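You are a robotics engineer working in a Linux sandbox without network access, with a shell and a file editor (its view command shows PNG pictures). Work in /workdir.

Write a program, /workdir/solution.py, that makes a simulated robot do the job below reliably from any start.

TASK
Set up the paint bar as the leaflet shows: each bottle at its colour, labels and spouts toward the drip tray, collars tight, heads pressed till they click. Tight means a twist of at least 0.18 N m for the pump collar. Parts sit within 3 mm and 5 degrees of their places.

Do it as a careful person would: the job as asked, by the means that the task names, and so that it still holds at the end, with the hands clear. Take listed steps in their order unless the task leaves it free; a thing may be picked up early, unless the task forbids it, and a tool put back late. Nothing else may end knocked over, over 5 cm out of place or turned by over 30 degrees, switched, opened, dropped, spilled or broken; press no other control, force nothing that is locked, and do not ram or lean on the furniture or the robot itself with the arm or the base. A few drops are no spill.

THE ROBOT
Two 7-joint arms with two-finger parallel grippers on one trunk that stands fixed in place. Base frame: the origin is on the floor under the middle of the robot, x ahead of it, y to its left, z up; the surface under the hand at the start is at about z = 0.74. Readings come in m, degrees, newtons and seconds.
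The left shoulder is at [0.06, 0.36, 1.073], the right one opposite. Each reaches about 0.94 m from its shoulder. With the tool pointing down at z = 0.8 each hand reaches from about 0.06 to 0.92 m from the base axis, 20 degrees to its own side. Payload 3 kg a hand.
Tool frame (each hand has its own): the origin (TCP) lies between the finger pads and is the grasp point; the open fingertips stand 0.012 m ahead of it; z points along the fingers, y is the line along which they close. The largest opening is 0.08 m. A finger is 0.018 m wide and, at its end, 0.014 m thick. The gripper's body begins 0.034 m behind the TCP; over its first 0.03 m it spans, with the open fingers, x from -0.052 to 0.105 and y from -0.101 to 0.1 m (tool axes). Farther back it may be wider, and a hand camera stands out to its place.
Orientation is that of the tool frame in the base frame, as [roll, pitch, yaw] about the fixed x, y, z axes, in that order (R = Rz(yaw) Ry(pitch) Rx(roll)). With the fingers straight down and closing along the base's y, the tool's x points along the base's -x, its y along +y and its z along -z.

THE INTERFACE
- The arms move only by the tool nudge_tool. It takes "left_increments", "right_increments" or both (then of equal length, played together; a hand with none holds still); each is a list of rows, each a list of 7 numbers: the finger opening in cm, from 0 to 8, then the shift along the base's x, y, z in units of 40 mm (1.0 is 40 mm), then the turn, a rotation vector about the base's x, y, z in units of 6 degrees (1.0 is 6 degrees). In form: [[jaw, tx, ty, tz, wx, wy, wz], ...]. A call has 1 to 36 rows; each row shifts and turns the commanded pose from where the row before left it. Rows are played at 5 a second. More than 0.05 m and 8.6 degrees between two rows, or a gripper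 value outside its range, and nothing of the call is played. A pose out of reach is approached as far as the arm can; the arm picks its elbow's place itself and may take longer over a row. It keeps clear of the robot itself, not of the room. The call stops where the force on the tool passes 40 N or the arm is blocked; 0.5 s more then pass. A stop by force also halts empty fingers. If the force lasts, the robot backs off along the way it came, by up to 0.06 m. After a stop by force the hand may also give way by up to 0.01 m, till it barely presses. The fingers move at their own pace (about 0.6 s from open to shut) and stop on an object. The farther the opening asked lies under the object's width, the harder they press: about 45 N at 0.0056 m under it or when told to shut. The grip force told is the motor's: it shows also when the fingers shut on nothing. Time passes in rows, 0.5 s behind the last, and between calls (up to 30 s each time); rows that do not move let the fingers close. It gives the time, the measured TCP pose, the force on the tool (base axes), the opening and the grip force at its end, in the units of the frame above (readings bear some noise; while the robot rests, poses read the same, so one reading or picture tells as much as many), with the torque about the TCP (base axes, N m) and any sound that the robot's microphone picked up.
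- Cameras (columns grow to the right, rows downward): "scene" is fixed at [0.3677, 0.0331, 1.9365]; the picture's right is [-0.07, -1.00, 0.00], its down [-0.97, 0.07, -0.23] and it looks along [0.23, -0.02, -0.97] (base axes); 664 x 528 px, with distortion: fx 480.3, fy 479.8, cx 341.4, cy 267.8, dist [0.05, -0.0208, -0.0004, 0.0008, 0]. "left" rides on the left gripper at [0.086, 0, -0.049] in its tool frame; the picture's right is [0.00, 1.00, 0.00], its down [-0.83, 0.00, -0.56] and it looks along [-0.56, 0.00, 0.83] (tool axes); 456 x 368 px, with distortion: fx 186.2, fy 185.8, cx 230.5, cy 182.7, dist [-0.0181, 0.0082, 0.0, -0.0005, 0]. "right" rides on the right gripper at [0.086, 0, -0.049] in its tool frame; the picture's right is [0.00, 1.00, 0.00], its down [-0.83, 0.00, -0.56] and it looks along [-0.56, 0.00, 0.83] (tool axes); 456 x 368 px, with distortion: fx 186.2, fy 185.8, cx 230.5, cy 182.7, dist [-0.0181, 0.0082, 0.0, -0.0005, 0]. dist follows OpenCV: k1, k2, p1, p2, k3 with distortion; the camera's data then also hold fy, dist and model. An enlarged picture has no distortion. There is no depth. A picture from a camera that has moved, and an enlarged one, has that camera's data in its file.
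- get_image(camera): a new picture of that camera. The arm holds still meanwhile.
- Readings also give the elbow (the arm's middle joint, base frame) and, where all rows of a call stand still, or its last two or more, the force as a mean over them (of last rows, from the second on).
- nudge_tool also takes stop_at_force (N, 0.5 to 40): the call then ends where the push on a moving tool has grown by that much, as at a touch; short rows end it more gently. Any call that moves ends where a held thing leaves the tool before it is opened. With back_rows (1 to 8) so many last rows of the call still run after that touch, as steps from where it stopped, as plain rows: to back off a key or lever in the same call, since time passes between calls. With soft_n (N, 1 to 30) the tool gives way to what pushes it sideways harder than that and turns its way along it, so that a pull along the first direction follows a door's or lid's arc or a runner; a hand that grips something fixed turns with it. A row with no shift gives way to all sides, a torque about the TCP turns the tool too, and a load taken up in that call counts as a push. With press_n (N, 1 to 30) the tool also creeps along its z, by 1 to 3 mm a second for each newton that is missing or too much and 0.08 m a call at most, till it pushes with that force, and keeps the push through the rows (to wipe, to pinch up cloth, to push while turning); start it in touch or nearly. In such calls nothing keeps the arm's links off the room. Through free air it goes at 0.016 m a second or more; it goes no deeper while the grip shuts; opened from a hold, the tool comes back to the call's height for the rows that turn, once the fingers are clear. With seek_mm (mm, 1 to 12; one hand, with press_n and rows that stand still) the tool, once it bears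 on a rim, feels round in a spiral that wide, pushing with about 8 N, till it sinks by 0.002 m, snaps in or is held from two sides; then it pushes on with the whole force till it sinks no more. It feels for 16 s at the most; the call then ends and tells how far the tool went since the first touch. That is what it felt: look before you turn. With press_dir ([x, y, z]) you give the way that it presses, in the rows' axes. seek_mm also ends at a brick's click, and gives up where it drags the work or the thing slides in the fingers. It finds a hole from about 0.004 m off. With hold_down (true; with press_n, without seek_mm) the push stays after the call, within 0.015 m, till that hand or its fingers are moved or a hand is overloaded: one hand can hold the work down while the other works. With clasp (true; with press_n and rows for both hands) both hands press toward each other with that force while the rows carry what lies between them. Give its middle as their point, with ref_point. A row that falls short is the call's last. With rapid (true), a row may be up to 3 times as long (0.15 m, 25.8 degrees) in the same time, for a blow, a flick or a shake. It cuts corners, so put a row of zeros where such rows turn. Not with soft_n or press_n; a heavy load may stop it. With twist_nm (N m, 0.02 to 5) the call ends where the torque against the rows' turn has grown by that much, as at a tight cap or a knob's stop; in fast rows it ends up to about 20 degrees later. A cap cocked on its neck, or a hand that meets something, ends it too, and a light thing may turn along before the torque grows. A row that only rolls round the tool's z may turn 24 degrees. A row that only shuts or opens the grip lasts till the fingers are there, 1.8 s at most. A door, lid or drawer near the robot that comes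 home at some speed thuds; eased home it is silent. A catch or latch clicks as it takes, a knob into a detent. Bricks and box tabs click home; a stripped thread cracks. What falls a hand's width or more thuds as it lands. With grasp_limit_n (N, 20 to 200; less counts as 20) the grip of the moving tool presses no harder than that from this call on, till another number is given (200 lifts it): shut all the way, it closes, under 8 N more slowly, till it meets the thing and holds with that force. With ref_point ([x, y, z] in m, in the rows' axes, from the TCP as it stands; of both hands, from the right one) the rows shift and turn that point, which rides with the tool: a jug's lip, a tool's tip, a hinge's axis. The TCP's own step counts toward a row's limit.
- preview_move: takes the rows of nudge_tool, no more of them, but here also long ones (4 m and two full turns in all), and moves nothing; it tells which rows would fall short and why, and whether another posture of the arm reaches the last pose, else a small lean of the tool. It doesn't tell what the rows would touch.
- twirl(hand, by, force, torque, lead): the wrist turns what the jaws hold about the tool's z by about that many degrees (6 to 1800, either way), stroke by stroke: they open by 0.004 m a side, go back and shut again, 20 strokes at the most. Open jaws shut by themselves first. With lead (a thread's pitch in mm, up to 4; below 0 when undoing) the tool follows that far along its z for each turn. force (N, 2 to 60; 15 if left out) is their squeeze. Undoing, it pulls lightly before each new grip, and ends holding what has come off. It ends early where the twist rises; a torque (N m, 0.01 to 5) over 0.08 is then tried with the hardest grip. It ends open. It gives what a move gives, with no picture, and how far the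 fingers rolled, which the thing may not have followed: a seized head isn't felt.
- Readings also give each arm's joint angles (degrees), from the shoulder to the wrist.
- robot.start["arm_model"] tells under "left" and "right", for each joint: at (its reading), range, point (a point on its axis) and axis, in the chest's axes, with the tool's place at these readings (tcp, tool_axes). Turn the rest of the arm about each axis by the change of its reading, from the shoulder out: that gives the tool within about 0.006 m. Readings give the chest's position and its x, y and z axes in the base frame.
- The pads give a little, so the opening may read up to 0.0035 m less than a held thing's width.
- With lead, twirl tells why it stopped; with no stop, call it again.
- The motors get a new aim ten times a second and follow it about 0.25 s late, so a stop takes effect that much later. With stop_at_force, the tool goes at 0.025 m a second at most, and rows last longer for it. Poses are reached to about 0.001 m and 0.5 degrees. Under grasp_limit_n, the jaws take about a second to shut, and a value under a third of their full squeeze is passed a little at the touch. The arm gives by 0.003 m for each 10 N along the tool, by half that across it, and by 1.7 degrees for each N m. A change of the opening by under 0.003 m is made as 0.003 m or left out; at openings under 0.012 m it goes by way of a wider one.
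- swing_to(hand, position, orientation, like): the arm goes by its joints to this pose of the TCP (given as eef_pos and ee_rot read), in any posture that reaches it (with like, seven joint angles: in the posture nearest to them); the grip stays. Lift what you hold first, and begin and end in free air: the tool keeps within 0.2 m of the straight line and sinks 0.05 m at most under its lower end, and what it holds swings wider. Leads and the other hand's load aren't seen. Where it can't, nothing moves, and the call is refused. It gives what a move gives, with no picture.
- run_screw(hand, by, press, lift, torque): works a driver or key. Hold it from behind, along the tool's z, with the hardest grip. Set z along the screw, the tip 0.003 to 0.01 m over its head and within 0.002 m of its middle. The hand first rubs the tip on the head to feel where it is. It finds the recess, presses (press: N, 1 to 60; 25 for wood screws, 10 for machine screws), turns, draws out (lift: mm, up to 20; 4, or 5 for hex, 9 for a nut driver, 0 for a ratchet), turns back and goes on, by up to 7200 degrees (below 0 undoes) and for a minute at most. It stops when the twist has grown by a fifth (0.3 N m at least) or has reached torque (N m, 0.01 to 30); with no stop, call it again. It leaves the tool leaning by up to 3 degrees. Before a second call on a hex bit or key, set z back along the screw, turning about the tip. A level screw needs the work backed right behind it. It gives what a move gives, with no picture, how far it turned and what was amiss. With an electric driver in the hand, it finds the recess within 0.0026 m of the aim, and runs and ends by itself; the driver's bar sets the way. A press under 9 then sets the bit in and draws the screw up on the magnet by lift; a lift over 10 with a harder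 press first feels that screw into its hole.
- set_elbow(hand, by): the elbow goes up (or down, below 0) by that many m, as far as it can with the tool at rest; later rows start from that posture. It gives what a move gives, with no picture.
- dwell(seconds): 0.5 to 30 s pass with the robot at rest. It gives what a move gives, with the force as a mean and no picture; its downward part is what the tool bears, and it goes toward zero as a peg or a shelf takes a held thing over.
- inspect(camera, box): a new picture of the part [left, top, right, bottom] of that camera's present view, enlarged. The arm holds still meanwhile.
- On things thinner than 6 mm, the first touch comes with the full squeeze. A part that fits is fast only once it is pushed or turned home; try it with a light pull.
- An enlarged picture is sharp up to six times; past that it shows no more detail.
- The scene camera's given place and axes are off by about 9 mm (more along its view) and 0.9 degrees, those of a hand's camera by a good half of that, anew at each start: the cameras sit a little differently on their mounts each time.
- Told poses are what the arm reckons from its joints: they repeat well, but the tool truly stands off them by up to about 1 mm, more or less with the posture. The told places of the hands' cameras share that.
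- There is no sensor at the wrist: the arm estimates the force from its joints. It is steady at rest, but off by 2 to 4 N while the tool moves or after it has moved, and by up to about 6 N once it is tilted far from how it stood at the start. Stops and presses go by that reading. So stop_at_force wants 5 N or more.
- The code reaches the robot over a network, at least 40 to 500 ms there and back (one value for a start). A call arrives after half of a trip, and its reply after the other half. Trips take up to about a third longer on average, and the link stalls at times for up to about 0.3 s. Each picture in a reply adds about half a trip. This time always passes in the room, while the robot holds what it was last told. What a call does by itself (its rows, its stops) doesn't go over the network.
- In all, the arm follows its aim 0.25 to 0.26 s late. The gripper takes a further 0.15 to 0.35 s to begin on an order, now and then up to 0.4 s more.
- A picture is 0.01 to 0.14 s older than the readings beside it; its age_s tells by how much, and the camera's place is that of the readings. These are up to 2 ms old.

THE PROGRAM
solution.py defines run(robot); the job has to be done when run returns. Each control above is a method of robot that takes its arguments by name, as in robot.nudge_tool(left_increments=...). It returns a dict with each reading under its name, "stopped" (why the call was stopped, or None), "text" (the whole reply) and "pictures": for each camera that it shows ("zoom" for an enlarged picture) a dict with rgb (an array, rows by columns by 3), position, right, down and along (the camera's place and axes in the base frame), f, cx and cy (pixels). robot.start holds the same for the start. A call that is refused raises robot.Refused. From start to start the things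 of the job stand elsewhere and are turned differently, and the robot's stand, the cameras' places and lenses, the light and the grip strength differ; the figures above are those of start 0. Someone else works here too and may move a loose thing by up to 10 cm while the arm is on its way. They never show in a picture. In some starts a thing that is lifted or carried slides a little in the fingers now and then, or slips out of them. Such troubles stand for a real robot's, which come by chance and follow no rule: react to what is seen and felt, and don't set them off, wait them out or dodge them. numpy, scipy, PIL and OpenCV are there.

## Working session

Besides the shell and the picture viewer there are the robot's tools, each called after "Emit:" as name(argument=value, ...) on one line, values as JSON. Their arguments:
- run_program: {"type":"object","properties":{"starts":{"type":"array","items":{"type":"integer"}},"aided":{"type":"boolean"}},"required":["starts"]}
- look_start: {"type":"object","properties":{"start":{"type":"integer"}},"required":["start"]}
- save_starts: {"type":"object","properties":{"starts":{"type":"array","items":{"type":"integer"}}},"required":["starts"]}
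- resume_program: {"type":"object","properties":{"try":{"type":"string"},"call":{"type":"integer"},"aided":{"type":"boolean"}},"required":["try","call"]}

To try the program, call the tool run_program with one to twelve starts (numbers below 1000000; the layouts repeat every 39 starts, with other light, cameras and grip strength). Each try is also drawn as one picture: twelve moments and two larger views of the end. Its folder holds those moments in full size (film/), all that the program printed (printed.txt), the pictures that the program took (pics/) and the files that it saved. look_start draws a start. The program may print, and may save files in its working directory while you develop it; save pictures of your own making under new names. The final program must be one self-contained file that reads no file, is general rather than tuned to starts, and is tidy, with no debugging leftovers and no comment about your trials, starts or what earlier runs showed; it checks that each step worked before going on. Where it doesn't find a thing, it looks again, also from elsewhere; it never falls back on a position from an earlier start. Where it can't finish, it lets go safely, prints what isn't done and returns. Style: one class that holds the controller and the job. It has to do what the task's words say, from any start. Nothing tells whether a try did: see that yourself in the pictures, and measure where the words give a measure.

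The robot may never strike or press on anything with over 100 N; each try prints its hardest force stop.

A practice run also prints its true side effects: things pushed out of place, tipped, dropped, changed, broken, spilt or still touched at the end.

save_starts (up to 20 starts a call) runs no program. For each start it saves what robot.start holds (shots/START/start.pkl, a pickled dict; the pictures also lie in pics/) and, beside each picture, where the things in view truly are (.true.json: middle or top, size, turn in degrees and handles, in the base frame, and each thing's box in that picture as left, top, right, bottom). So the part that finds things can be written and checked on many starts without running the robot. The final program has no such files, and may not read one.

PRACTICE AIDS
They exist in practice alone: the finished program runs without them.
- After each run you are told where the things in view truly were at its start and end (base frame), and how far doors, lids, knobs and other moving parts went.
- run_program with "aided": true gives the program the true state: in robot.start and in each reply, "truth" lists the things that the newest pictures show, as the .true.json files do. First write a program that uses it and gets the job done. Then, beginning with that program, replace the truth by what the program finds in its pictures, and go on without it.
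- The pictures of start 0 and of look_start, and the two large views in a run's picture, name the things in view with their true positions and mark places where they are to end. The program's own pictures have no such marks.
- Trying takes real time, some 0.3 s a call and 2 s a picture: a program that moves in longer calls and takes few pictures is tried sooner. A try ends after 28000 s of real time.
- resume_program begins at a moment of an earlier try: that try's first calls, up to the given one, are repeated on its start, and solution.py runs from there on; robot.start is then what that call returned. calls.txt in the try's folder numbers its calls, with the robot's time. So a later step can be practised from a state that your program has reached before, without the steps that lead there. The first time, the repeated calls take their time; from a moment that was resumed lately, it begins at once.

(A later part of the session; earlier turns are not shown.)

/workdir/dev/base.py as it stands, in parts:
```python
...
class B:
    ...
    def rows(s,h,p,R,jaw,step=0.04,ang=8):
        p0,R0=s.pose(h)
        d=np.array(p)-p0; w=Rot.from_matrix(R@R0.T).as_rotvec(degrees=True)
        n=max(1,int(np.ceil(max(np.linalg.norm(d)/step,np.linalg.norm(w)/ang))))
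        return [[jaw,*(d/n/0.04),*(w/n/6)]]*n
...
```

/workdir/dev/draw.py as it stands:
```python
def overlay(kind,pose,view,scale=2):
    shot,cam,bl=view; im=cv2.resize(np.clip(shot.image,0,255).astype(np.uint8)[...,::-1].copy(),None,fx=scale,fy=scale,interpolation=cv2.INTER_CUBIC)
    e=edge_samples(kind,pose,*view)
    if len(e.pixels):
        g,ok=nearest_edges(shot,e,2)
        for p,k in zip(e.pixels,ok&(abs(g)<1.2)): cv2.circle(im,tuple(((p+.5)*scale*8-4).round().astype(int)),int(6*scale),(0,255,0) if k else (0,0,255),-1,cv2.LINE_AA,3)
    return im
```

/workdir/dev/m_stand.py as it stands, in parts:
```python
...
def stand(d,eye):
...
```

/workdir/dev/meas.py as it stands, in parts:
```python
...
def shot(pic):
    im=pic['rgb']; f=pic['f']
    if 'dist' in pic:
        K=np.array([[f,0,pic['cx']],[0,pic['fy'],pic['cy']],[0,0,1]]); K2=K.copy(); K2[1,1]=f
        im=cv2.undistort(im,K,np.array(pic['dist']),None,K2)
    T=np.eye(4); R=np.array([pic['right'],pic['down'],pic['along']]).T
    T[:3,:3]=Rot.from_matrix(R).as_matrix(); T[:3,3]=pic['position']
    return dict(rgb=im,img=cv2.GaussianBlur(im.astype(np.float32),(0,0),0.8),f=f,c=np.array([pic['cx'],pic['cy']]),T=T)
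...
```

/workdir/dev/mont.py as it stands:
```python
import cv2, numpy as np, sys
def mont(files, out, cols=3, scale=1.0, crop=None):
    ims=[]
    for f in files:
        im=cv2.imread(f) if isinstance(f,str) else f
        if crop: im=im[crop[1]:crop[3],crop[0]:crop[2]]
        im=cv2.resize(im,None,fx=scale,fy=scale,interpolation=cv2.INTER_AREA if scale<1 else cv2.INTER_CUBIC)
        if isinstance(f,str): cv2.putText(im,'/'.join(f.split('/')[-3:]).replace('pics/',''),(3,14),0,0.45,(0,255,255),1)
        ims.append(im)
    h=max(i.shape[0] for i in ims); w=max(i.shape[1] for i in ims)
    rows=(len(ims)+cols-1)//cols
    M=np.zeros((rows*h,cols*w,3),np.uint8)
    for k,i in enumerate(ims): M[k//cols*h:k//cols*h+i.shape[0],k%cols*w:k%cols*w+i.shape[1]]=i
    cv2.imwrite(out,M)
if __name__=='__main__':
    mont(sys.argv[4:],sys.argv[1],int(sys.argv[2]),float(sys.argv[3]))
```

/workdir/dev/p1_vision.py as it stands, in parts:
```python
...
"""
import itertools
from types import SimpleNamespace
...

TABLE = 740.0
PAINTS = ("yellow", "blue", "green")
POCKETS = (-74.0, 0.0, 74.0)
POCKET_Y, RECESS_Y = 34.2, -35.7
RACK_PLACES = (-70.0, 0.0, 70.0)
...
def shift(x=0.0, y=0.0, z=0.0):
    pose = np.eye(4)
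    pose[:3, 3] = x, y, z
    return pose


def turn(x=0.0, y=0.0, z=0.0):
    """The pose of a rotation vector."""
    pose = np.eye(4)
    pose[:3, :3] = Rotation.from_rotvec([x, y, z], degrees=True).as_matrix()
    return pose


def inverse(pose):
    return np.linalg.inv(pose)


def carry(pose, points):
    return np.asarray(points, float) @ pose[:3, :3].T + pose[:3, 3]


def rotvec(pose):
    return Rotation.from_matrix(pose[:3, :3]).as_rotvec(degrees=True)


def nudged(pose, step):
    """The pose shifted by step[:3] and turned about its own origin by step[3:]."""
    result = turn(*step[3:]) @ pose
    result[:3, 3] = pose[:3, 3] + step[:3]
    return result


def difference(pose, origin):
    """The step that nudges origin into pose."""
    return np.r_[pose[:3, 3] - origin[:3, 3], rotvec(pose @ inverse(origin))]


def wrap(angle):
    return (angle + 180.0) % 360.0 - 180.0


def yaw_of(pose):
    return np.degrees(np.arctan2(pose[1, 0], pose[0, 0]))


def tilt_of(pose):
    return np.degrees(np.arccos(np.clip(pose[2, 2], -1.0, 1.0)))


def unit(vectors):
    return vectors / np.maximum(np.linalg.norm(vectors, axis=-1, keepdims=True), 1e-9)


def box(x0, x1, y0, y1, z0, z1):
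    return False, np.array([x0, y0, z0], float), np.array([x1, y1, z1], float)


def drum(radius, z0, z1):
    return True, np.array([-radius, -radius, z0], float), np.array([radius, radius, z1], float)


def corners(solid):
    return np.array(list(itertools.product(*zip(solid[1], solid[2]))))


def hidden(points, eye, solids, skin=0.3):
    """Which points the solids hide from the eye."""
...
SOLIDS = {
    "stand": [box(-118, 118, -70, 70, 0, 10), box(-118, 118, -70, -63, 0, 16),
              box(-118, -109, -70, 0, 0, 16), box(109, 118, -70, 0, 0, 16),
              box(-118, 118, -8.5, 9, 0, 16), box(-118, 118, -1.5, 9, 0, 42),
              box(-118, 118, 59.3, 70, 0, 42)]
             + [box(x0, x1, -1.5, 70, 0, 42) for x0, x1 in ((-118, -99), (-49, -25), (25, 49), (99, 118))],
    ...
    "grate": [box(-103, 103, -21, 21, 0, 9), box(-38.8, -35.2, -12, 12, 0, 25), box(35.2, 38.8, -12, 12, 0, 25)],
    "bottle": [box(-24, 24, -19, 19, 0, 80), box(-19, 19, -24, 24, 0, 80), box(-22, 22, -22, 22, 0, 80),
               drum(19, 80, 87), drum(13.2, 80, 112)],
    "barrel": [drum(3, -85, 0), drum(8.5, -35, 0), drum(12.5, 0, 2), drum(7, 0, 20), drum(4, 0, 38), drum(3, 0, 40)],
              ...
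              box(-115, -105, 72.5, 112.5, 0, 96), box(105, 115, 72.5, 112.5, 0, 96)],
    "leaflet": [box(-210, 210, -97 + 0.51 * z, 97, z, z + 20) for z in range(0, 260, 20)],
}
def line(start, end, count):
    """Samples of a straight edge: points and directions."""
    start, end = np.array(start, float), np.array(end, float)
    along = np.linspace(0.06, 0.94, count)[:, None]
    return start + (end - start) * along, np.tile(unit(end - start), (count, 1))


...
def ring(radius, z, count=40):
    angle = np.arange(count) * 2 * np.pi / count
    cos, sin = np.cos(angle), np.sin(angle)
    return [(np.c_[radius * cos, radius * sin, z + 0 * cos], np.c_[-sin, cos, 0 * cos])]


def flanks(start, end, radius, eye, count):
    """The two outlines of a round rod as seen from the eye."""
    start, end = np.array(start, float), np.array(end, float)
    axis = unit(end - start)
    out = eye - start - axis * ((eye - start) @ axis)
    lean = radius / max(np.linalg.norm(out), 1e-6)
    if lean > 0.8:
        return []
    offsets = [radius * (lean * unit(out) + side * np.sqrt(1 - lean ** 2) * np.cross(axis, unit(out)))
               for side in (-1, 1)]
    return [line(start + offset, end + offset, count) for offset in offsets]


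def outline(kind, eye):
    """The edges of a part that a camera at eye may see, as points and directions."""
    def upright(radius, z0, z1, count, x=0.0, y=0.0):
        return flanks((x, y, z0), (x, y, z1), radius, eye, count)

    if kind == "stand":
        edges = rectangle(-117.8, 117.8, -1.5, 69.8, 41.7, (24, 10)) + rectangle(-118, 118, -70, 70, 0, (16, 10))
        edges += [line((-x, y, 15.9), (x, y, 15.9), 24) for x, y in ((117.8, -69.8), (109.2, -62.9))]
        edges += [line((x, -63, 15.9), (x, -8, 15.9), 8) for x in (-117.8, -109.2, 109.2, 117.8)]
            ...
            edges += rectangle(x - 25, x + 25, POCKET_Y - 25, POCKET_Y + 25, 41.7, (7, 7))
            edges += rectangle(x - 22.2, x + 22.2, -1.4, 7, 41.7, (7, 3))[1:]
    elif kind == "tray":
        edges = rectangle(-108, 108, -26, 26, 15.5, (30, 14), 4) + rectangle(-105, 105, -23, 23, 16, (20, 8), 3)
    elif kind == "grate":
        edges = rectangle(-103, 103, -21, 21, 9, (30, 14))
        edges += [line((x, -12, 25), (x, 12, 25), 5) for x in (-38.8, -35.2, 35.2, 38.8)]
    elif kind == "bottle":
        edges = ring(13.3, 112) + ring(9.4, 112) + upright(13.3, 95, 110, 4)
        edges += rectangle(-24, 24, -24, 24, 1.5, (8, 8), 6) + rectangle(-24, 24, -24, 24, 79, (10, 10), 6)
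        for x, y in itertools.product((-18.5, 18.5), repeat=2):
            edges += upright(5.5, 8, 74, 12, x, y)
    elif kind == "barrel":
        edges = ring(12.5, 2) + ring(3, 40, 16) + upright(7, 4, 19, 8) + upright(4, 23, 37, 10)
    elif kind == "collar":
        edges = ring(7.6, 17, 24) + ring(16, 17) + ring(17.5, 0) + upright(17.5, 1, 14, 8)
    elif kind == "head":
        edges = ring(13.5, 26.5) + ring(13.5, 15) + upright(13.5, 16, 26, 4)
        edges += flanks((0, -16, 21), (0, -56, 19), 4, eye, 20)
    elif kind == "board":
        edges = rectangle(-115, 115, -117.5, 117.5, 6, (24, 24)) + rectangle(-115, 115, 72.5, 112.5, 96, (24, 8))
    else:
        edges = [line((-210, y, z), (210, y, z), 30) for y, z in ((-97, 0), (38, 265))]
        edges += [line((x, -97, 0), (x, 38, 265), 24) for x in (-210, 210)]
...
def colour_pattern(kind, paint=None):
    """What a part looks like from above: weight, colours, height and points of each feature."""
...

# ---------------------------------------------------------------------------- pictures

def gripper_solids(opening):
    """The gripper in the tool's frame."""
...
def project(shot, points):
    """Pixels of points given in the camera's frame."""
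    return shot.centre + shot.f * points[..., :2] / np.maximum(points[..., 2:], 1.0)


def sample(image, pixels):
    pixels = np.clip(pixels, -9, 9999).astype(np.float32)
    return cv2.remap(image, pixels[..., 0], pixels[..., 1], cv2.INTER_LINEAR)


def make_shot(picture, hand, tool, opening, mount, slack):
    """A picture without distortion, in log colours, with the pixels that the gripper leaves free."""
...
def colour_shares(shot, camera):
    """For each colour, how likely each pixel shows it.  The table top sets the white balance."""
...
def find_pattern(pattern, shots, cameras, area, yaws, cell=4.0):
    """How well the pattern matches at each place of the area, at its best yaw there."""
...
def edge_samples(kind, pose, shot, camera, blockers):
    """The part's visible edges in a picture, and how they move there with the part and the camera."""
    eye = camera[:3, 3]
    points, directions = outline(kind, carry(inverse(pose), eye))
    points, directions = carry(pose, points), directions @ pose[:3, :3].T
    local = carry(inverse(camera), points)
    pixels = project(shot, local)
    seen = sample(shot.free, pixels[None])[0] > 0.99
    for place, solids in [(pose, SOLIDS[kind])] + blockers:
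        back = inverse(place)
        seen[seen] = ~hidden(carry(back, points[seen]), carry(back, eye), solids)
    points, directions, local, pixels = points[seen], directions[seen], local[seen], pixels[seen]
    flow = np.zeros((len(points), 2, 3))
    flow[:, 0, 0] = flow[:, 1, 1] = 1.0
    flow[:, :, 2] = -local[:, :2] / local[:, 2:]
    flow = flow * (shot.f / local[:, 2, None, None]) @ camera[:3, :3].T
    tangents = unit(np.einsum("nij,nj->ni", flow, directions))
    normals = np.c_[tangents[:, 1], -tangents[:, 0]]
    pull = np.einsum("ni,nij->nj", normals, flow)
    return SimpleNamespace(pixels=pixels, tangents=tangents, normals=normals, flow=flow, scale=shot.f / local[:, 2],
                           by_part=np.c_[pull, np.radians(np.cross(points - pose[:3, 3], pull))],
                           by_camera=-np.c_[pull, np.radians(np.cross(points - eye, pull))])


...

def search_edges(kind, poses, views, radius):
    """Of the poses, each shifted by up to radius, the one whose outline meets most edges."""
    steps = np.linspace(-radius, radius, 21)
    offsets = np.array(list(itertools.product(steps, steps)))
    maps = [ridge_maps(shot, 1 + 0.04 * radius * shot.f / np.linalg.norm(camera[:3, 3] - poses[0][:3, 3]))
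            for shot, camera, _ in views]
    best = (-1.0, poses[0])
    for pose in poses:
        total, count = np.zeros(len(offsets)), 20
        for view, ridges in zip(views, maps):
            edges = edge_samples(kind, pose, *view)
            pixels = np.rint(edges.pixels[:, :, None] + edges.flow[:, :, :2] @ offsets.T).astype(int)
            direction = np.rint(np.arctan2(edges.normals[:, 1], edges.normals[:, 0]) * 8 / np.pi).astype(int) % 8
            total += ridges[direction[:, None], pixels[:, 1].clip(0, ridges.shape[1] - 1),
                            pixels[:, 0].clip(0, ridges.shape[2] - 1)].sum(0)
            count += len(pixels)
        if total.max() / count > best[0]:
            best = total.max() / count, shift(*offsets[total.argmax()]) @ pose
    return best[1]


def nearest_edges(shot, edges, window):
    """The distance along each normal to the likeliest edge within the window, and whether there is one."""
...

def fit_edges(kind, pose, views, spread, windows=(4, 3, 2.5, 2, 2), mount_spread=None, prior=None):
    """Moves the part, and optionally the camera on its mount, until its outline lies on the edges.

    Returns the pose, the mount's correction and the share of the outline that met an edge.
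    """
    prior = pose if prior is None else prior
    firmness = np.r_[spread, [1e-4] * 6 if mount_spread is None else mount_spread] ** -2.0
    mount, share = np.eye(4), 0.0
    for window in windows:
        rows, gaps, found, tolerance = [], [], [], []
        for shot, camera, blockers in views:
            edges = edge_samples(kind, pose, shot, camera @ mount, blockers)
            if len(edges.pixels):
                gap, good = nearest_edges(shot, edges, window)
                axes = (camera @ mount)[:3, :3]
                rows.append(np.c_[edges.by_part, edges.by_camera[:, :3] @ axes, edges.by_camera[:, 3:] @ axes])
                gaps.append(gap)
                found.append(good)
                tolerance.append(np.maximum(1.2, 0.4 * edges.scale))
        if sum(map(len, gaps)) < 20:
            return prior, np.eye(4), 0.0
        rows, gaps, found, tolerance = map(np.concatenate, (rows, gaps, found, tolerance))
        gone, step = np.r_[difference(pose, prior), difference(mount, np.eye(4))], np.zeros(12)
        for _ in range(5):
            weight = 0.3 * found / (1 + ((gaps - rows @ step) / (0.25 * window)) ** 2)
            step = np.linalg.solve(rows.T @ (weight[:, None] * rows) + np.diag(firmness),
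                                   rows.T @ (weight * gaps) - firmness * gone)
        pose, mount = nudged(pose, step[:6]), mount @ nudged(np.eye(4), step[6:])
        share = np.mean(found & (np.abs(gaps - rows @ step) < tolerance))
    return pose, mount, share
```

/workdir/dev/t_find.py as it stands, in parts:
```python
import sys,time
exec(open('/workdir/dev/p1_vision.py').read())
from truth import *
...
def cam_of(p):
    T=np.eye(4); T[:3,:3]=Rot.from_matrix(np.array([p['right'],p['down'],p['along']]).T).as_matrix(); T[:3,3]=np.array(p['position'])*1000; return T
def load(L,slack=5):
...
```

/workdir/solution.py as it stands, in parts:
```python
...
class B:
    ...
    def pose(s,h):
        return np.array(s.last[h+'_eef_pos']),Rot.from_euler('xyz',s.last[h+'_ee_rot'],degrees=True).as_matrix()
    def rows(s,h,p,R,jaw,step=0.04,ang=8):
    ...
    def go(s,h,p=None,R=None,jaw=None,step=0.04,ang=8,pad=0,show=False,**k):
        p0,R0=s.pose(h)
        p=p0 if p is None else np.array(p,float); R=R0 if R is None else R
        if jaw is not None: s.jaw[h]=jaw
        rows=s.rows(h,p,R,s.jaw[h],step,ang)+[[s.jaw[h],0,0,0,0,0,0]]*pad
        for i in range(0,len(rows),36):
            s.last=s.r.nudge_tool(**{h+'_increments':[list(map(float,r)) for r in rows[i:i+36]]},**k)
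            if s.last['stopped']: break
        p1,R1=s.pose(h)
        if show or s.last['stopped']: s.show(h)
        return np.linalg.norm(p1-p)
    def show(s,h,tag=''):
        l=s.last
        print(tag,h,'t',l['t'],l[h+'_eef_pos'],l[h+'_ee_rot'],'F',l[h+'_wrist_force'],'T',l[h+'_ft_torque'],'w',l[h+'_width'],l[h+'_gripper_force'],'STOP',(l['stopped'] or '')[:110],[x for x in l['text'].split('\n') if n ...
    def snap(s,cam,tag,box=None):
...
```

View /workdir/dev/s.png

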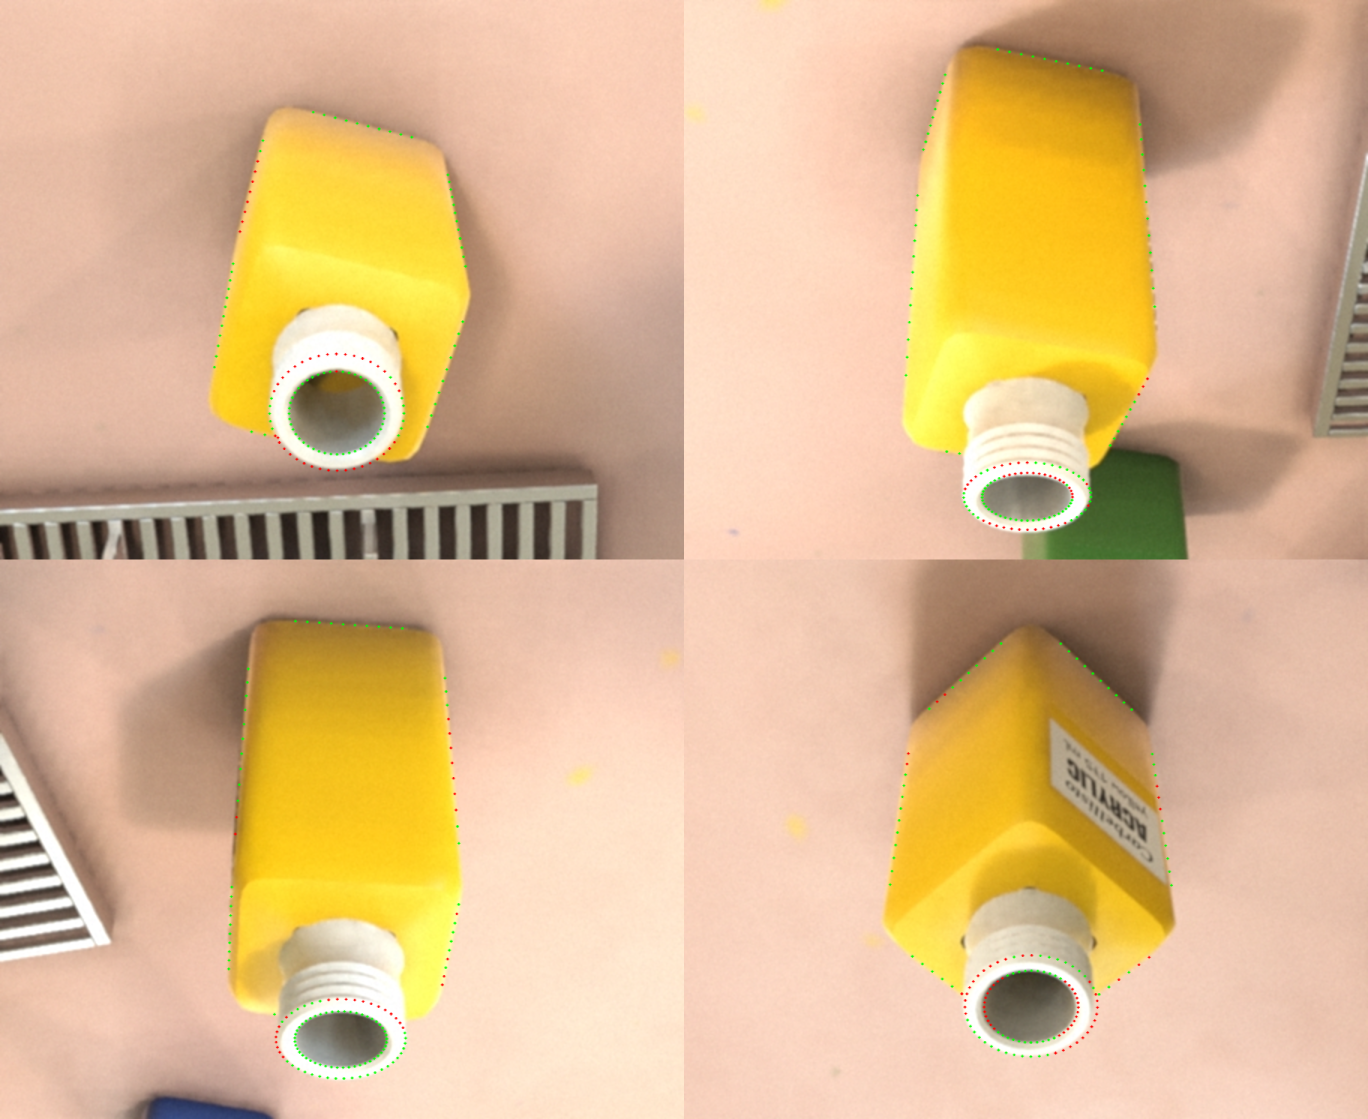

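```bash
cd /workdir/dev; python3 - <<'E'
s=open('p1_vision.py').read()
a=s.index('def flanks'); b=s.index('def outline')
s=s[:a]+'''def flanks(start, end, radius, eye, count, facing=()):
    """The outlines of a round rod as seen from the eye; of a rounded edge, the one between its faces."""
    start, end = np.array(start, float), np.array(end, float)
    axis = unit(end - start)
    out = eye - start - axis * ((eye - start) @ axis)
    lean = radius / max(np.linalg.norm(out), 1e-6)
    if lean > 0.8:
        return []
    sides = [lean * unit(out) + side * np.sqrt(1 - lean ** 2) * np.cross(axis, unit(out)) for side in (-1, 1)]
    return [line(start + radius * side, end + radius * side, count) for side in sides
            if all(side @ face >= 0 for face in facing)]


'''+s[b:]
a=s.index('        edges = ring(13.3, 112)'); b=s.index('    elif kind == "collar":\n        edges')
s=s[:a]+'''        edges = ring(13.1, 111.3, 32) + ring(9.3, 111.3, 32)
        for out, along in ((X, Y), (Y, -X), (-X, -Y), (-Y, X)):
            corner = 17.5 * (out + along)
            edges += flanks(corner + 8 * UP, corner + 78 * UP, 6.5, eye, 16, (out, along))
            for radius, z, face in ((7.8, 82.5, UP), (2.5, 2.5, -UP)):
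                middle = (24 - radius) * out + z * UP
                edges += flanks(middle - 17 * along, middle + 17 * along, radius, eye, 14, (out, face))
    elif kind == "barrel":
        edges = ring(12.5, 2) + ring(3, 40, 16) + upright(7, 4, 19, 8) + upright(4, 23, 37, 10)
        edges += upright(8.5, -28, -2, 6) + upright(3, -84, -48, 8)
'''+s[b:]
s=s.replace('''    def upright(radius, z0, z1, count, x=0.0, y=0.0):
        return flanks((x, y, z0), (x, y, z1), radius, eye, count)''','''    def upright(radius, z0, z1, count):
        return flanks(z0 * UP, z1 * UP, radius, eye, count)''')
s=s.replace('''    "bottle": [box(-24, 24, -19, 19, 0, 80), box(-19, 19, -24, 24, 0, 80), box(-22, 22, -22, 22, 0, 80),
               drum(19, 80, 87), drum(13.2, 80, 112)],''','''    "bottle": [box(-24, 24, -17.5, 17.5, 3, 82), box(-17.5, 17.5, -24, 24, 3, 82), box(-21.5, 21.5, -21.5, 21.5, 0, 86),
               drum(17, 80, 90), drum(13.1, 80, 111.3)],''')
s=s.replace('''    "leaflet": [box(-210, 210, -97 + 0.51 * z, 97, z, z + 20) for z in range(0, 260, 20)],''','''    "leaflet": [box(-210, 210, 0.51 * z - 97, 0.51 * z - 94, z, z + 3) for z in range(0, 270, 12)],''')
s=s.replace('''TABLE = 740.0
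''','''X, Y, UP = np.eye(3)
TABLE = 740.0
''')
s=s.replace('''def search_edges(kind, poses, views, radius):
    """Of the poses, each shifted by up to radius, the one whose outline meets most edges."""
    steps = np.linspace(-radius, radius, 21)
    offsets = np.array(list(itertools.product(steps, steps)))''','''def search_edges(kind, poses, views, radius, plane=(X, Y)):
    """Of the poses, each shifted in the plane by up to radius, the one whose outline meets most edges."""
    steps = np.linspace(-radius, radius, 21)
    offsets = np.array(list(itertools.product(steps, steps))) @ plane''')
s=s.replace("edges.flow[:, :, :2] @ offsets.T","edges.flow @ offsets.T")
s=s.replace('''def fit_edges(kind, pose, views, spread, windows=(4, 3, 2.5, 2, 2), mount_spread=None, prior=None):''','''def fit_edges(kind, pose, views, spread, windows=(5, 4, 3, 2, 2), mount_spread=None, axes=np.eye(3)):''')
s=s.replace('''    prior = pose if prior is None else prior
    firmness = np.r_[spread, [1e-4] * 6 if mount_spread is None else mount_spread] ** -2.0
    mount, share = np.eye(4), 0.0''','''    frames = np.kron(np.diag([1, 1, 0, 0]), axes) + np.diag([0] * 6 + [1] * 6)
    firmness = frames @ np.diag(np.r_[spread, mount_spread or [1e-4] * 6] ** -2.0) @ frames.T
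    prior, mount, share = pose, np.eye(4), 0.0''')
s=s.replace("np.diag(firmness),","firmness,").replace("- firmness * gone","- firmness @ gone")
s=s.replace('''                axes = (camera @ mount)[:3, :3]
                rows.append(np.c_[edges.by_part, edges.by_camera[:, :3] @ axes, edges.by_camera[:, 3:] @ axes])''','''                rows.append(np.c_[edges.by_part, edges.by_camera])''')
s=s.replace('''by_camera=-np.c_[pull, np.radians(np.cross(points - eye, pull))])''','''by_camera=-np.c_[pull @ axes, np.radians(np.cross(local, pull @ axes))])''')
s=s.replace('''    eye = camera[:3, 3]
    points, directions = outline''','''    eye, axes = camera[:3, 3], camera[:3, :3]
    points, directions = outline''').replace("(shot.f / local[:, 2, None, None]) @ camera[:3, :3].T","(shot.f / local[:, 2, None, None]) @ axes.T")
s=s.replace('''    Returns the pose, the mount's correction''','''    spread tells how far the pose may be off along and about the axes.
    Returns the pose, the mount's correction''')
open('p1_vision.py','w').write(s)
E
python3 t_fit.py | grep -A1 -E "^(yellow|barrel)"; python3 t_find.py leaflet; grep -h "right t" ../runs/010_start0/out.txt | tail -22 | cut -c1-150
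```

```text
yellow [535.79 210.22 739.75] 75.51 0.74 0.18
    [-0.21  0.19 -0.03 -0.2 ] 0.89    [ 0.3   0.03  0.   -0.93] 0.89    [ 0.04 -0.67 -0.14 -0.1 ] 0.92    [-0.52 -0.29 -0.07 -1.04] 0.96    [-0.87 -0.09  0.02  0.27] 0.8    [-0.04 -0.23 -0.06 -0.52] 0.96    [ 0.06 -0.13 -0.03 -0.26] 0.93
barrel [ 840.83 -360.5   836.13] -0.0 0.78 0.09
    [ 0.17  0.    0.06 -5.5 ] 0.88    [ 0.27 -0.46  0.14  2.  ] 0.9    [-0.22 -0.31  0.04  2.  ] 0.91    [-0.03  0.09  0.09  6.5 ] 0.89
79 3s lea 0.71/5/3 (0.63)
80 3s lea 0.73/4/0 (0.63)
82 3s lea 0.72/13/1 (0.63)
84 3s lea 0.68/6/4 (0.64)
86 3s lea 0.65/6/-1 (0.60)
88 3s lea 0.75/64/0 (0.64)
91 3s lea 0.75/10/0 (0.59)
93 3s lea 0.70/3/0 (0.63)
96 3s lea 0.70/13/4 (0.63)
97 3s lea 0.72/8/0 (0.63)
 right t 227.4 [0.6736, -0.1322, 0.9234] [180.0, 0.1, -16.0] F [0.8, -0.8, 2.5] T [0.15, -0.09, -0.11] w 0.0254 45.0 STOP  []
 right t 228.3 [0.6736, -0.1322, 0.9229] [180.0, 0.1, -16.0] F [0.2, -0.8, 3.6] T [0.06, -0.11, -0.14] w 0.0254 45.4 STOP  []
 right t 229.6 [0.6734, -0.1322, 0.9225] [180.0, 0.1, -16.0] F [0.2, -0.9, 4.5] T [0.08, -0.11, -0.14] w 0.0254 45.1 STOP  []
 right t 230.6 [0.6736, -0.1322, 0.9219] [180.0, 0.1, -16.0] F [0.3, -1.2, 5.4] T [0.03, -0.06, -0.14] w 0.0254 45.2 STOP  []
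 right t 231.6 [0.6736, -0.1322, 0.9217] [180.0, 0.1, -16.0] F [0.0, -1.3, 6.6] T [0.01, -0.06, -0.15] w 0.0254 44.5 STOP  []
 right t 232.7 [0.6735, -0.1321, 0.9208] [180.0, 0.1, -16.0] F [-0.4, -1.5, 7.8] T [0.04, -0.1, -0.1] w 0.0254 45.4 STOP  []
 right t 233.6 [0.6735, -0.132, 0.9206] [180.0, 0.0, -16.0] F [-0.8, -1.8, 8.7] T [0.03, -0.09, -0.11] w 0.0254 45.0 STOP  []
 right t 234.7 [0.6736, -0.132, 0.9189] [180.0, 0.1, -16.0] F [-0.8, -1.8, 8.3] T [0.1, 0.01, -0.08] w 0.0254 45.1 STOP  []
 right t 235.6 [0.6737, -0.132, 0.9188] [180.0, 0.0, -16.1] F [-1.1, -2.0, 9.3] T [0.08, -0.01, -0.08] w 0.0254 44.8 STOP  []
 right t 236.6 [0.6738, -0.1319, 0.9184] [180.0, 0.0, -16.1] F [-1.6, -2.0, 10.6] T [0.08, 0.0, -0.02] w 0.0254 44.6 STOP  []
 right t 237.7 [0.6739, -0.1319, 0.9181] [180.0, 0.0, -16.1] F [-1.8, -2.2, 11.7] T [0.05, -0.03, -0.02] w 0.0254 44.7 STOP  []
 right t 238.7 [0.674, -0.1317, 0.9181] [180.0, 0.0, -16.1] F [-2.0, -2.3, 12.4] T [0.05, 0.02, -0.01] w 0.0254 45.2 STOP  []
 right t 239.6 [0.6742, -0.1315, 0.9178] [180.0, 0.0, -16.1] F [-2.2, -2.3, 13.9] T [0.06, 0.02, 0.03] w 0.0254 44.6 STOP  []
 right t 240.6 [0.6742, -0.1318, 0.9174] [-179.9, -0.1, -16.1] F [-2.8, -2.1, 15.5] T [0.07, 0.0, -0.02] w 0.0254 45.6 STOP  []
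 right t 241.6 [0.6739, -0.1314, 0.917] [-179.9, -0.1, -16.1] F [-2.8, -2.8, 17.0] T [0.13, 0.02, 0.01] w 0.0254 44.6 STOP  []
 right t 242.7 [0.6743, -0.1316, 0.917] [-179.9, -0.1, -16.1] F [-3.3, -1.8, 17.4] T [0.11, 0.03, 0.01] w 0.0254 44.2 STOP  []
 right t 243.7 [0.6741, -0.1316, 0.9166] [-179.8, -0.2, -16.0] F [-3.0, -1.6, 17.8] T [0.16, -0.01, -0.02] w 0.0254 45.1 STOP  []
 right t 244.7 [0.675, -0.1317, 0.9161] [-179.9, -0.2, -16.1] F [-4.3, -1.9, 20.0] T [0.13, -0.01, -0.05] w 0.0254 44.7 STOP  []
 right t 245.6 [0.6746, -0.1318, 0.9143] [-179.8, -0.2, -16.1] F [-3.1, -1.1, 18.5] T [0.01, 0.04, 0.01] w 0.0254 45.0 STOP  []
 right t 246.6 [0.6745, -0.1318, 0.9142] [-179.8, -0.2, -16.1] F [-3.1, -1.1, 18.1] T [0.01, 0.04, 0.02] w 0.0254 45.1 STOP  []
 right t 247.7 [0.6744, -0.1315, 0.9129] [-179.8, -0.2, -16.1] F [-3.3, -1.5, 18.0] T [0.04, 0.06, 0.04] w 0.0254 44.8 STOP  ['heard: snap']
 right t 250.6 [0.6742, -0.1315, 0.9132] [-179.8, -0.2, -16.1] F [-0.2, -0.3, 1.3] T [0.1, -0.08, -0.01] w 0.0453 0.0 STOP  []
```

```bash
cd /workdir/dev; cat > p2_job.py <<'E'


# ---------------------------------------------------------------------------- grips and room

HANDS = {"left": 1, "right": -1}
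ALL_ROUND = range(0, 360, 30)

# Where on a part the TCP goes, the headings and leans of the tool, the opening before, the width held
# and how much less the grip is liked.
GRIPS = {
    "stand": [((0, 3.8, 34), (0, 180), (0, 15, 30, -15), 30, 10.7, 0)]
             + [((x, 30, 34), (90, 270), (0, 12), 44, 24, 0.5) for x in (-37, 37)],
    "tray": [((0, y, 20), (0, 180), (0, 15, 30), 18, 3, 0) for y in (-24.4, 24.4)]
            + [((x, 0, 20), (90, 270), (0, 15), 18, 3, 1.5) for x in (-106.4, 106.4)],
    "grate": [((x, 0, 23), (90, 270), (0, 15, 30), 20, 3.6, 0) for x in (-37, 37)]
             + [((x, 0, 28), (0, 180), (0, 15), 38, 24, 5) for x in (-37, 37)],
    "bottle": [((0, 0, 104), ALL_ROUND, (0, 15, 30), 50, 26.5, 0)],
    "barrel": [((0, 0, 17), ALL_ROUND, (0, 12, 24, 36), 36, 14, 0)],
    "collar": [((0, 0, 19), range(0, 360, 15), (0,), 52, 35, 0)],
    "head": [((0, 0, 22), (90, 270), (0, 12, 24), 46, 27, 0), ((0, 0, 22), (65, 115, 245, 295), (0, 12, 24), 46, 27, 1)],
}
DRAG_GRIPS = ([((x, 34, 34), (90, 270), (0, 12), 40, 19, 0) for x in (-108.5, 108.5)]
              + [((x, y, 34), (0, 180), (0, 15, 30), 30, 10.7, 1) for x in POCKETS for y in (3.8, 64.6)])


def aimed(point, heading, lean=0.0):
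    """A tool pose with the fingers down, the camera looking along the heading and leaning that way."""
    return shift(*point) @ turn(z=heading) @ turn(y=-lean) @ np.diag([-1.0, 1.0, -1.0, 1.0])


def heading_of(tool):
    return np.degrees(np.arctan2(-tool[..., 1, 0] - tool[..., 0, 1], tool[..., 1, 1] - tool[..., 0, 0]))


def make_grips(table):
    grips = []
    for point, headings, leans, opening, width, cost in table:
        for heading, lean in itertools.product(headings, leans):
            rise = 12 * np.cos(np.radians(lean)) + 10.5 * abs(np.sin(np.radians(lean))) - 12
            grips.append(SimpleNamespace(pose=aimed(point + rise * UP, heading, lean), opening=opening, width=width,
                                         cost=cost + abs(lean) / 12))
    return grips


@functools.lru_cache
def surface(kind):
    """Points on a part's edges and flat ends."""
    points = []
    for is_round, low, high in SOLIDS[kind]:
        if is_round:
            points += [ring(radius, z, 12)[0][0] for radius in (high[0], high[0] / 2) for z in (low[2], high[2])]
            continue
        for gaps in ((6, 999, 999), (999, 6, 999), (999, 999, 12), (18, 18, 999)):
            ticks = [np.linspace(a, b, int((b - a) / gap) + 2) for a, b, gap in zip(low, high, gaps)]
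            points.append(np.array(list(itertools.product(*ticks))))
    return np.vstack(points)


def gap_to(points, solids):
    """The least distance from the points to the solids."""
    least = 99.0
    for is_round, low, high in solids if len(points) else []:
        outside = np.maximum(low - points, points - high)
        if is_round:
            outside[:, :2] = np.c_[np.hypot(points[:, 0], points[:, 1]) - high[0], -np.ones(len(points))]
        least = min(least, np.sqrt((np.maximum(outside, 0.0) ** 2).sum(1).min()))
    return least


def lowest(pose, solids):
    return carry(pose, np.vstack([corners(solid) for solid in solids]))[:, 2].min()


def room_for(tool, opening, obstacles):
    """How far the gripper's body and its fingers stay from the obstacle points and the table."""
    points = carry(inverse(tool), obstacles)
    points = points[(np.abs(points[:, :2]) < 140).all(1) & (points[:, 2] < 40)]
    solids = [(is_round, np.r_[low[:2], min(low[2], -100)], high) for is_round, low, high in gripper_solids(opening)]
    return [min(gap_to(points, group), lowest(tool, group) - TABLE) for group in (solids[:6], solids[6:])]


# ---------------------------------------------------------------------------- the controller and the job

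FLAT = (5, 5, 2, 0.05, 0.05, 5)
TILTED = (5, 5, 5, 8, 8, 5)
SEEN = 0.5
PITCH = 3.0


class PaintBar:
    """Finds the parts with the hand cameras and puts them together in the leaflet's order."""

    def __init__(self, robot):
        self.robot, self.reading = robot, robot.start
        self.openings = dict.fromkeys(HANDS, 80.0)
        self.lenses = {hand: robot.start["pictures"][hand] for hand in HANDS}
        self.mounts = {hand: inverse(self.tool(hand)) @ self.told_camera(self.lenses[hand]) for hand in HANDS}
        self.slack = dict.fromkeys(HANDS, 6.0)
        chest = np.array(robot.start["chest position"])
        self.shoulders = {hand: 1000 * (chest + robot.start["arm_model"][hand]["point"][0]) for hand in HANDS}
        self.things = []
        self.stand, self.board, self.leaflet, self.tray, self.grate = (
            self.add(kind) for kind in ("stand", "board", "leaflet", "tray", "grate"))
        self.bottles = [self.add("bottle", paint) for paint in PAINTS]
        self.collars = [self.add("collar") for _ in PAINTS]
        self.barrels = [self.add("barrel", base=self.board, pose=shift(x, 92.5, 96)) for x in RACK_PLACES]
        self.heads = [self.add("head", base=self.board, pose=shift(x, 12.5, 20)) for x in RACK_PLACES]
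        self.pockets = {}

    # ------------------------------------------------------------------------ what is where

    def add(self, kind, paint=None, base=None, pose=None):
        """A thing's pose is counted from its base: another thing, a hand or, with none, the robot."""
        thing = SimpleNamespace(number=len(self.things), kind=kind, paint=paint, base=base, pose=pose, done=False,
                                name=f"{paint} {kind}" if paint else kind, shots=[])
        self.things.append(thing)
        return thing

    def frame(self, base):
        if base is None:
            return np.eye(4)
        return self.tool(base) if isinstance(base, str) else self.where(base)

    def where(self, thing):
        return self.frame(thing.base) @ thing.pose

    def set_where(self, thing, pose):
        thing.pose = inverse(self.frame(thing.base)) @ pose

    def rebase(self, thing, base):
        pose = self.where(thing)
        thing.base = base
        self.set_where(thing, pose)

    def root(self, thing):
        return self.root(thing.base) if isinstance(thing.base, SimpleNamespace) else thing

    def held(self, hand):
        return next((thing for thing in self.things if thing.base == hand), None)

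    def others(self, *left_out):
        """The things that have been found and are in no hand."""
        return [thing for thing in self.things if self.root(thing).pose is not None
                and not isinstance(thing.base, str) and not any(thing is other for other in left_out)]

    def obstacles(self, *left_out):
        return np.vstack([carry(self.where(thing), surface(thing.kind)) for thing in self.others(*left_out)]
                         + [np.zeros((1, 3))])

    def safe_height(self):
        return 18 + max([TABLE + 136] + [carry(self.where(thing), surface(thing.kind))[:, 2].max()
                                         for thing in self.others(self.leaflet)])

    # ------------------------------------------------------------------------ moving the arms

    def tool(self, hand):
        pose = shift(*(1000 * np.array(self.reading[hand + "_eef_pos"])))
        pose[:3, :3] = Rotation.from_euler("xyz", self.reading[hand + "_ee_rot"], degrees=True).as_matrix()
        return pose

    def width(self, hand):
        return 1000 * self.reading[hand + "_width"]

    def posture(self, hand, tool):
        """The wrist's distance from the shoulder, the heading at the middle of its roll, and the roll."""
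        arm, fingers = tool[..., :3, 3] - self.shoulders[hand], tool[..., :3, 2]
        flange = arm - 207 * fingers
        along = (flange * fingers).sum(-1)
        reach = np.hypot(along, np.linalg.norm(np.cross(flange, fingers), axis=-1) - 88)
        middle = np.degrees(np.arctan2(arm[..., 1], arm[..., 0])) - 45 * HANDS[hand]
        return reach, middle, wrap(heading_of(tool) - middle)

    def strain(self, hand, tool):
        """How awkward a tool pose is for the arm; infinite where it is out of reach."""
        reach, _, roll = self.posture(hand, tool)
        cost = (np.maximum(reach - 660, 0) / 22) ** 2 + (np.maximum(np.abs(roll) - 110, 0) / 25) ** 2
        return np.where((reach < 710) & (reach > 240) & (np.abs(roll) < 148), cost, np.inf)

    def route(self, hand, start, goal, pace, spin=8.0):
        """Poses from start to goal, turning the way that keeps the wrist within its range."""
        ends = []
        for pose in (start, goal):
            heading = sum(self.posture(hand, pose)[1:])
            ends.append(np.r_[pose[:3, 3], heading, rotvec(pose @ inverse(aimed((0, 0, 0), heading)))])
        span = ends[1] - ends[0]
        count = np.ceil(max(np.linalg.norm(span[:3]) / pace, (abs(span[3]) + np.linalg.norm(span[4:])) / spin))
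        return [shift(*value[:3]) @ turn(*value[4:]) @ aimed((0, 0, 0), value[3])
                for value in np.linspace(*ends, int(count) + 1)[1:]]

    def drive(self, hand, poses, opening=None, rest=1, **guard):
        """Leads the tool through the poses.  False if something stopped it."""
        if opening is not None:
            self.openings[hand] = opening
        steps = [difference(pose, before) for before, pose in zip([self.tool(hand)] + poses, poses)]
        rows = [[self.openings[hand] / 10] + (step / (40, 40, 40, 6, 6, 6)).tolist()
                for step in steps + [np.zeros(6)] * rest]
        for first in range(0, len(rows), 36):
            self.reading = self.robot.nudge_tool(**{hand + "_increments": rows[first:first + 36]}, **guard)
            if self.reading["stopped"]:
                return False
        return True

    def move(self, hand, goal, pace, **options):
        return self.drive(hand, self.route(hand, self.tool(hand), goal, pace), **options)

    def rise(self, hand, height, pace=10):
        if not self.move(hand, self.within_reach(hand, shift(z=height) @ self.tool(hand)), pace):
            raise RuntimeError("the hand was stopped on its way up")

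    def settle(self, hand, goal):
        """A short move in free air, corrected until the readings agree with the goal."""
        for _ in range(3):
            miss = difference(goal, self.tool(hand))
            if np.linalg.norm(miss[:3]) < 0.35 and np.linalg.norm(miss[3:]) < 0.2:
                return
            if not self.move(hand, goal, 8):
                raise RuntimeError("the hand was stopped above its goal")
        if np.linalg.norm(difference(goal, self.tool(hand))[:3]) > 2:
            raise RuntimeError("the arm falls short of its goal")

    def lower(self, hand, goal, pace=3.0, force=7):
        """Goes to the goal gently, ending at a touch.  Returns how far above it the tool is."""
        self.move(hand, goal, pace, stop_at_force=force)
        return self.tool(hand)[2, 3] - goal[2, 3]

    def set_jaws(self, hand, opening):
        self.drive(hand, [], opening=opening, rest=3)

    def within_reach(self, hand, tool):
        inward = unit((self.shoulders[hand] - tool[:3, 3]) * (1, 1, 0))
        while self.posture(hand, tool)[0] > 712:
            tool = shift(*(2 * inward)) @ tool
        return tool

    def underside(self, hand, tool):
        """The height of the lowest point of the gripper and what it holds."""
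        load = self.held(hand)
        heights = [lowest(tool, gripper_solids(self.openings[hand]))]
        return min(heights + ([lowest(tool @ load.pose, SOLIDS[load.kind])] if load else []))

    def room_along(self, hand, poses):
        obstacles, load = self.obstacles(), self.held(hand)
        gaps = [min(room_for(pose, self.openings[hand], obstacles)) for pose in poses]
        if load:
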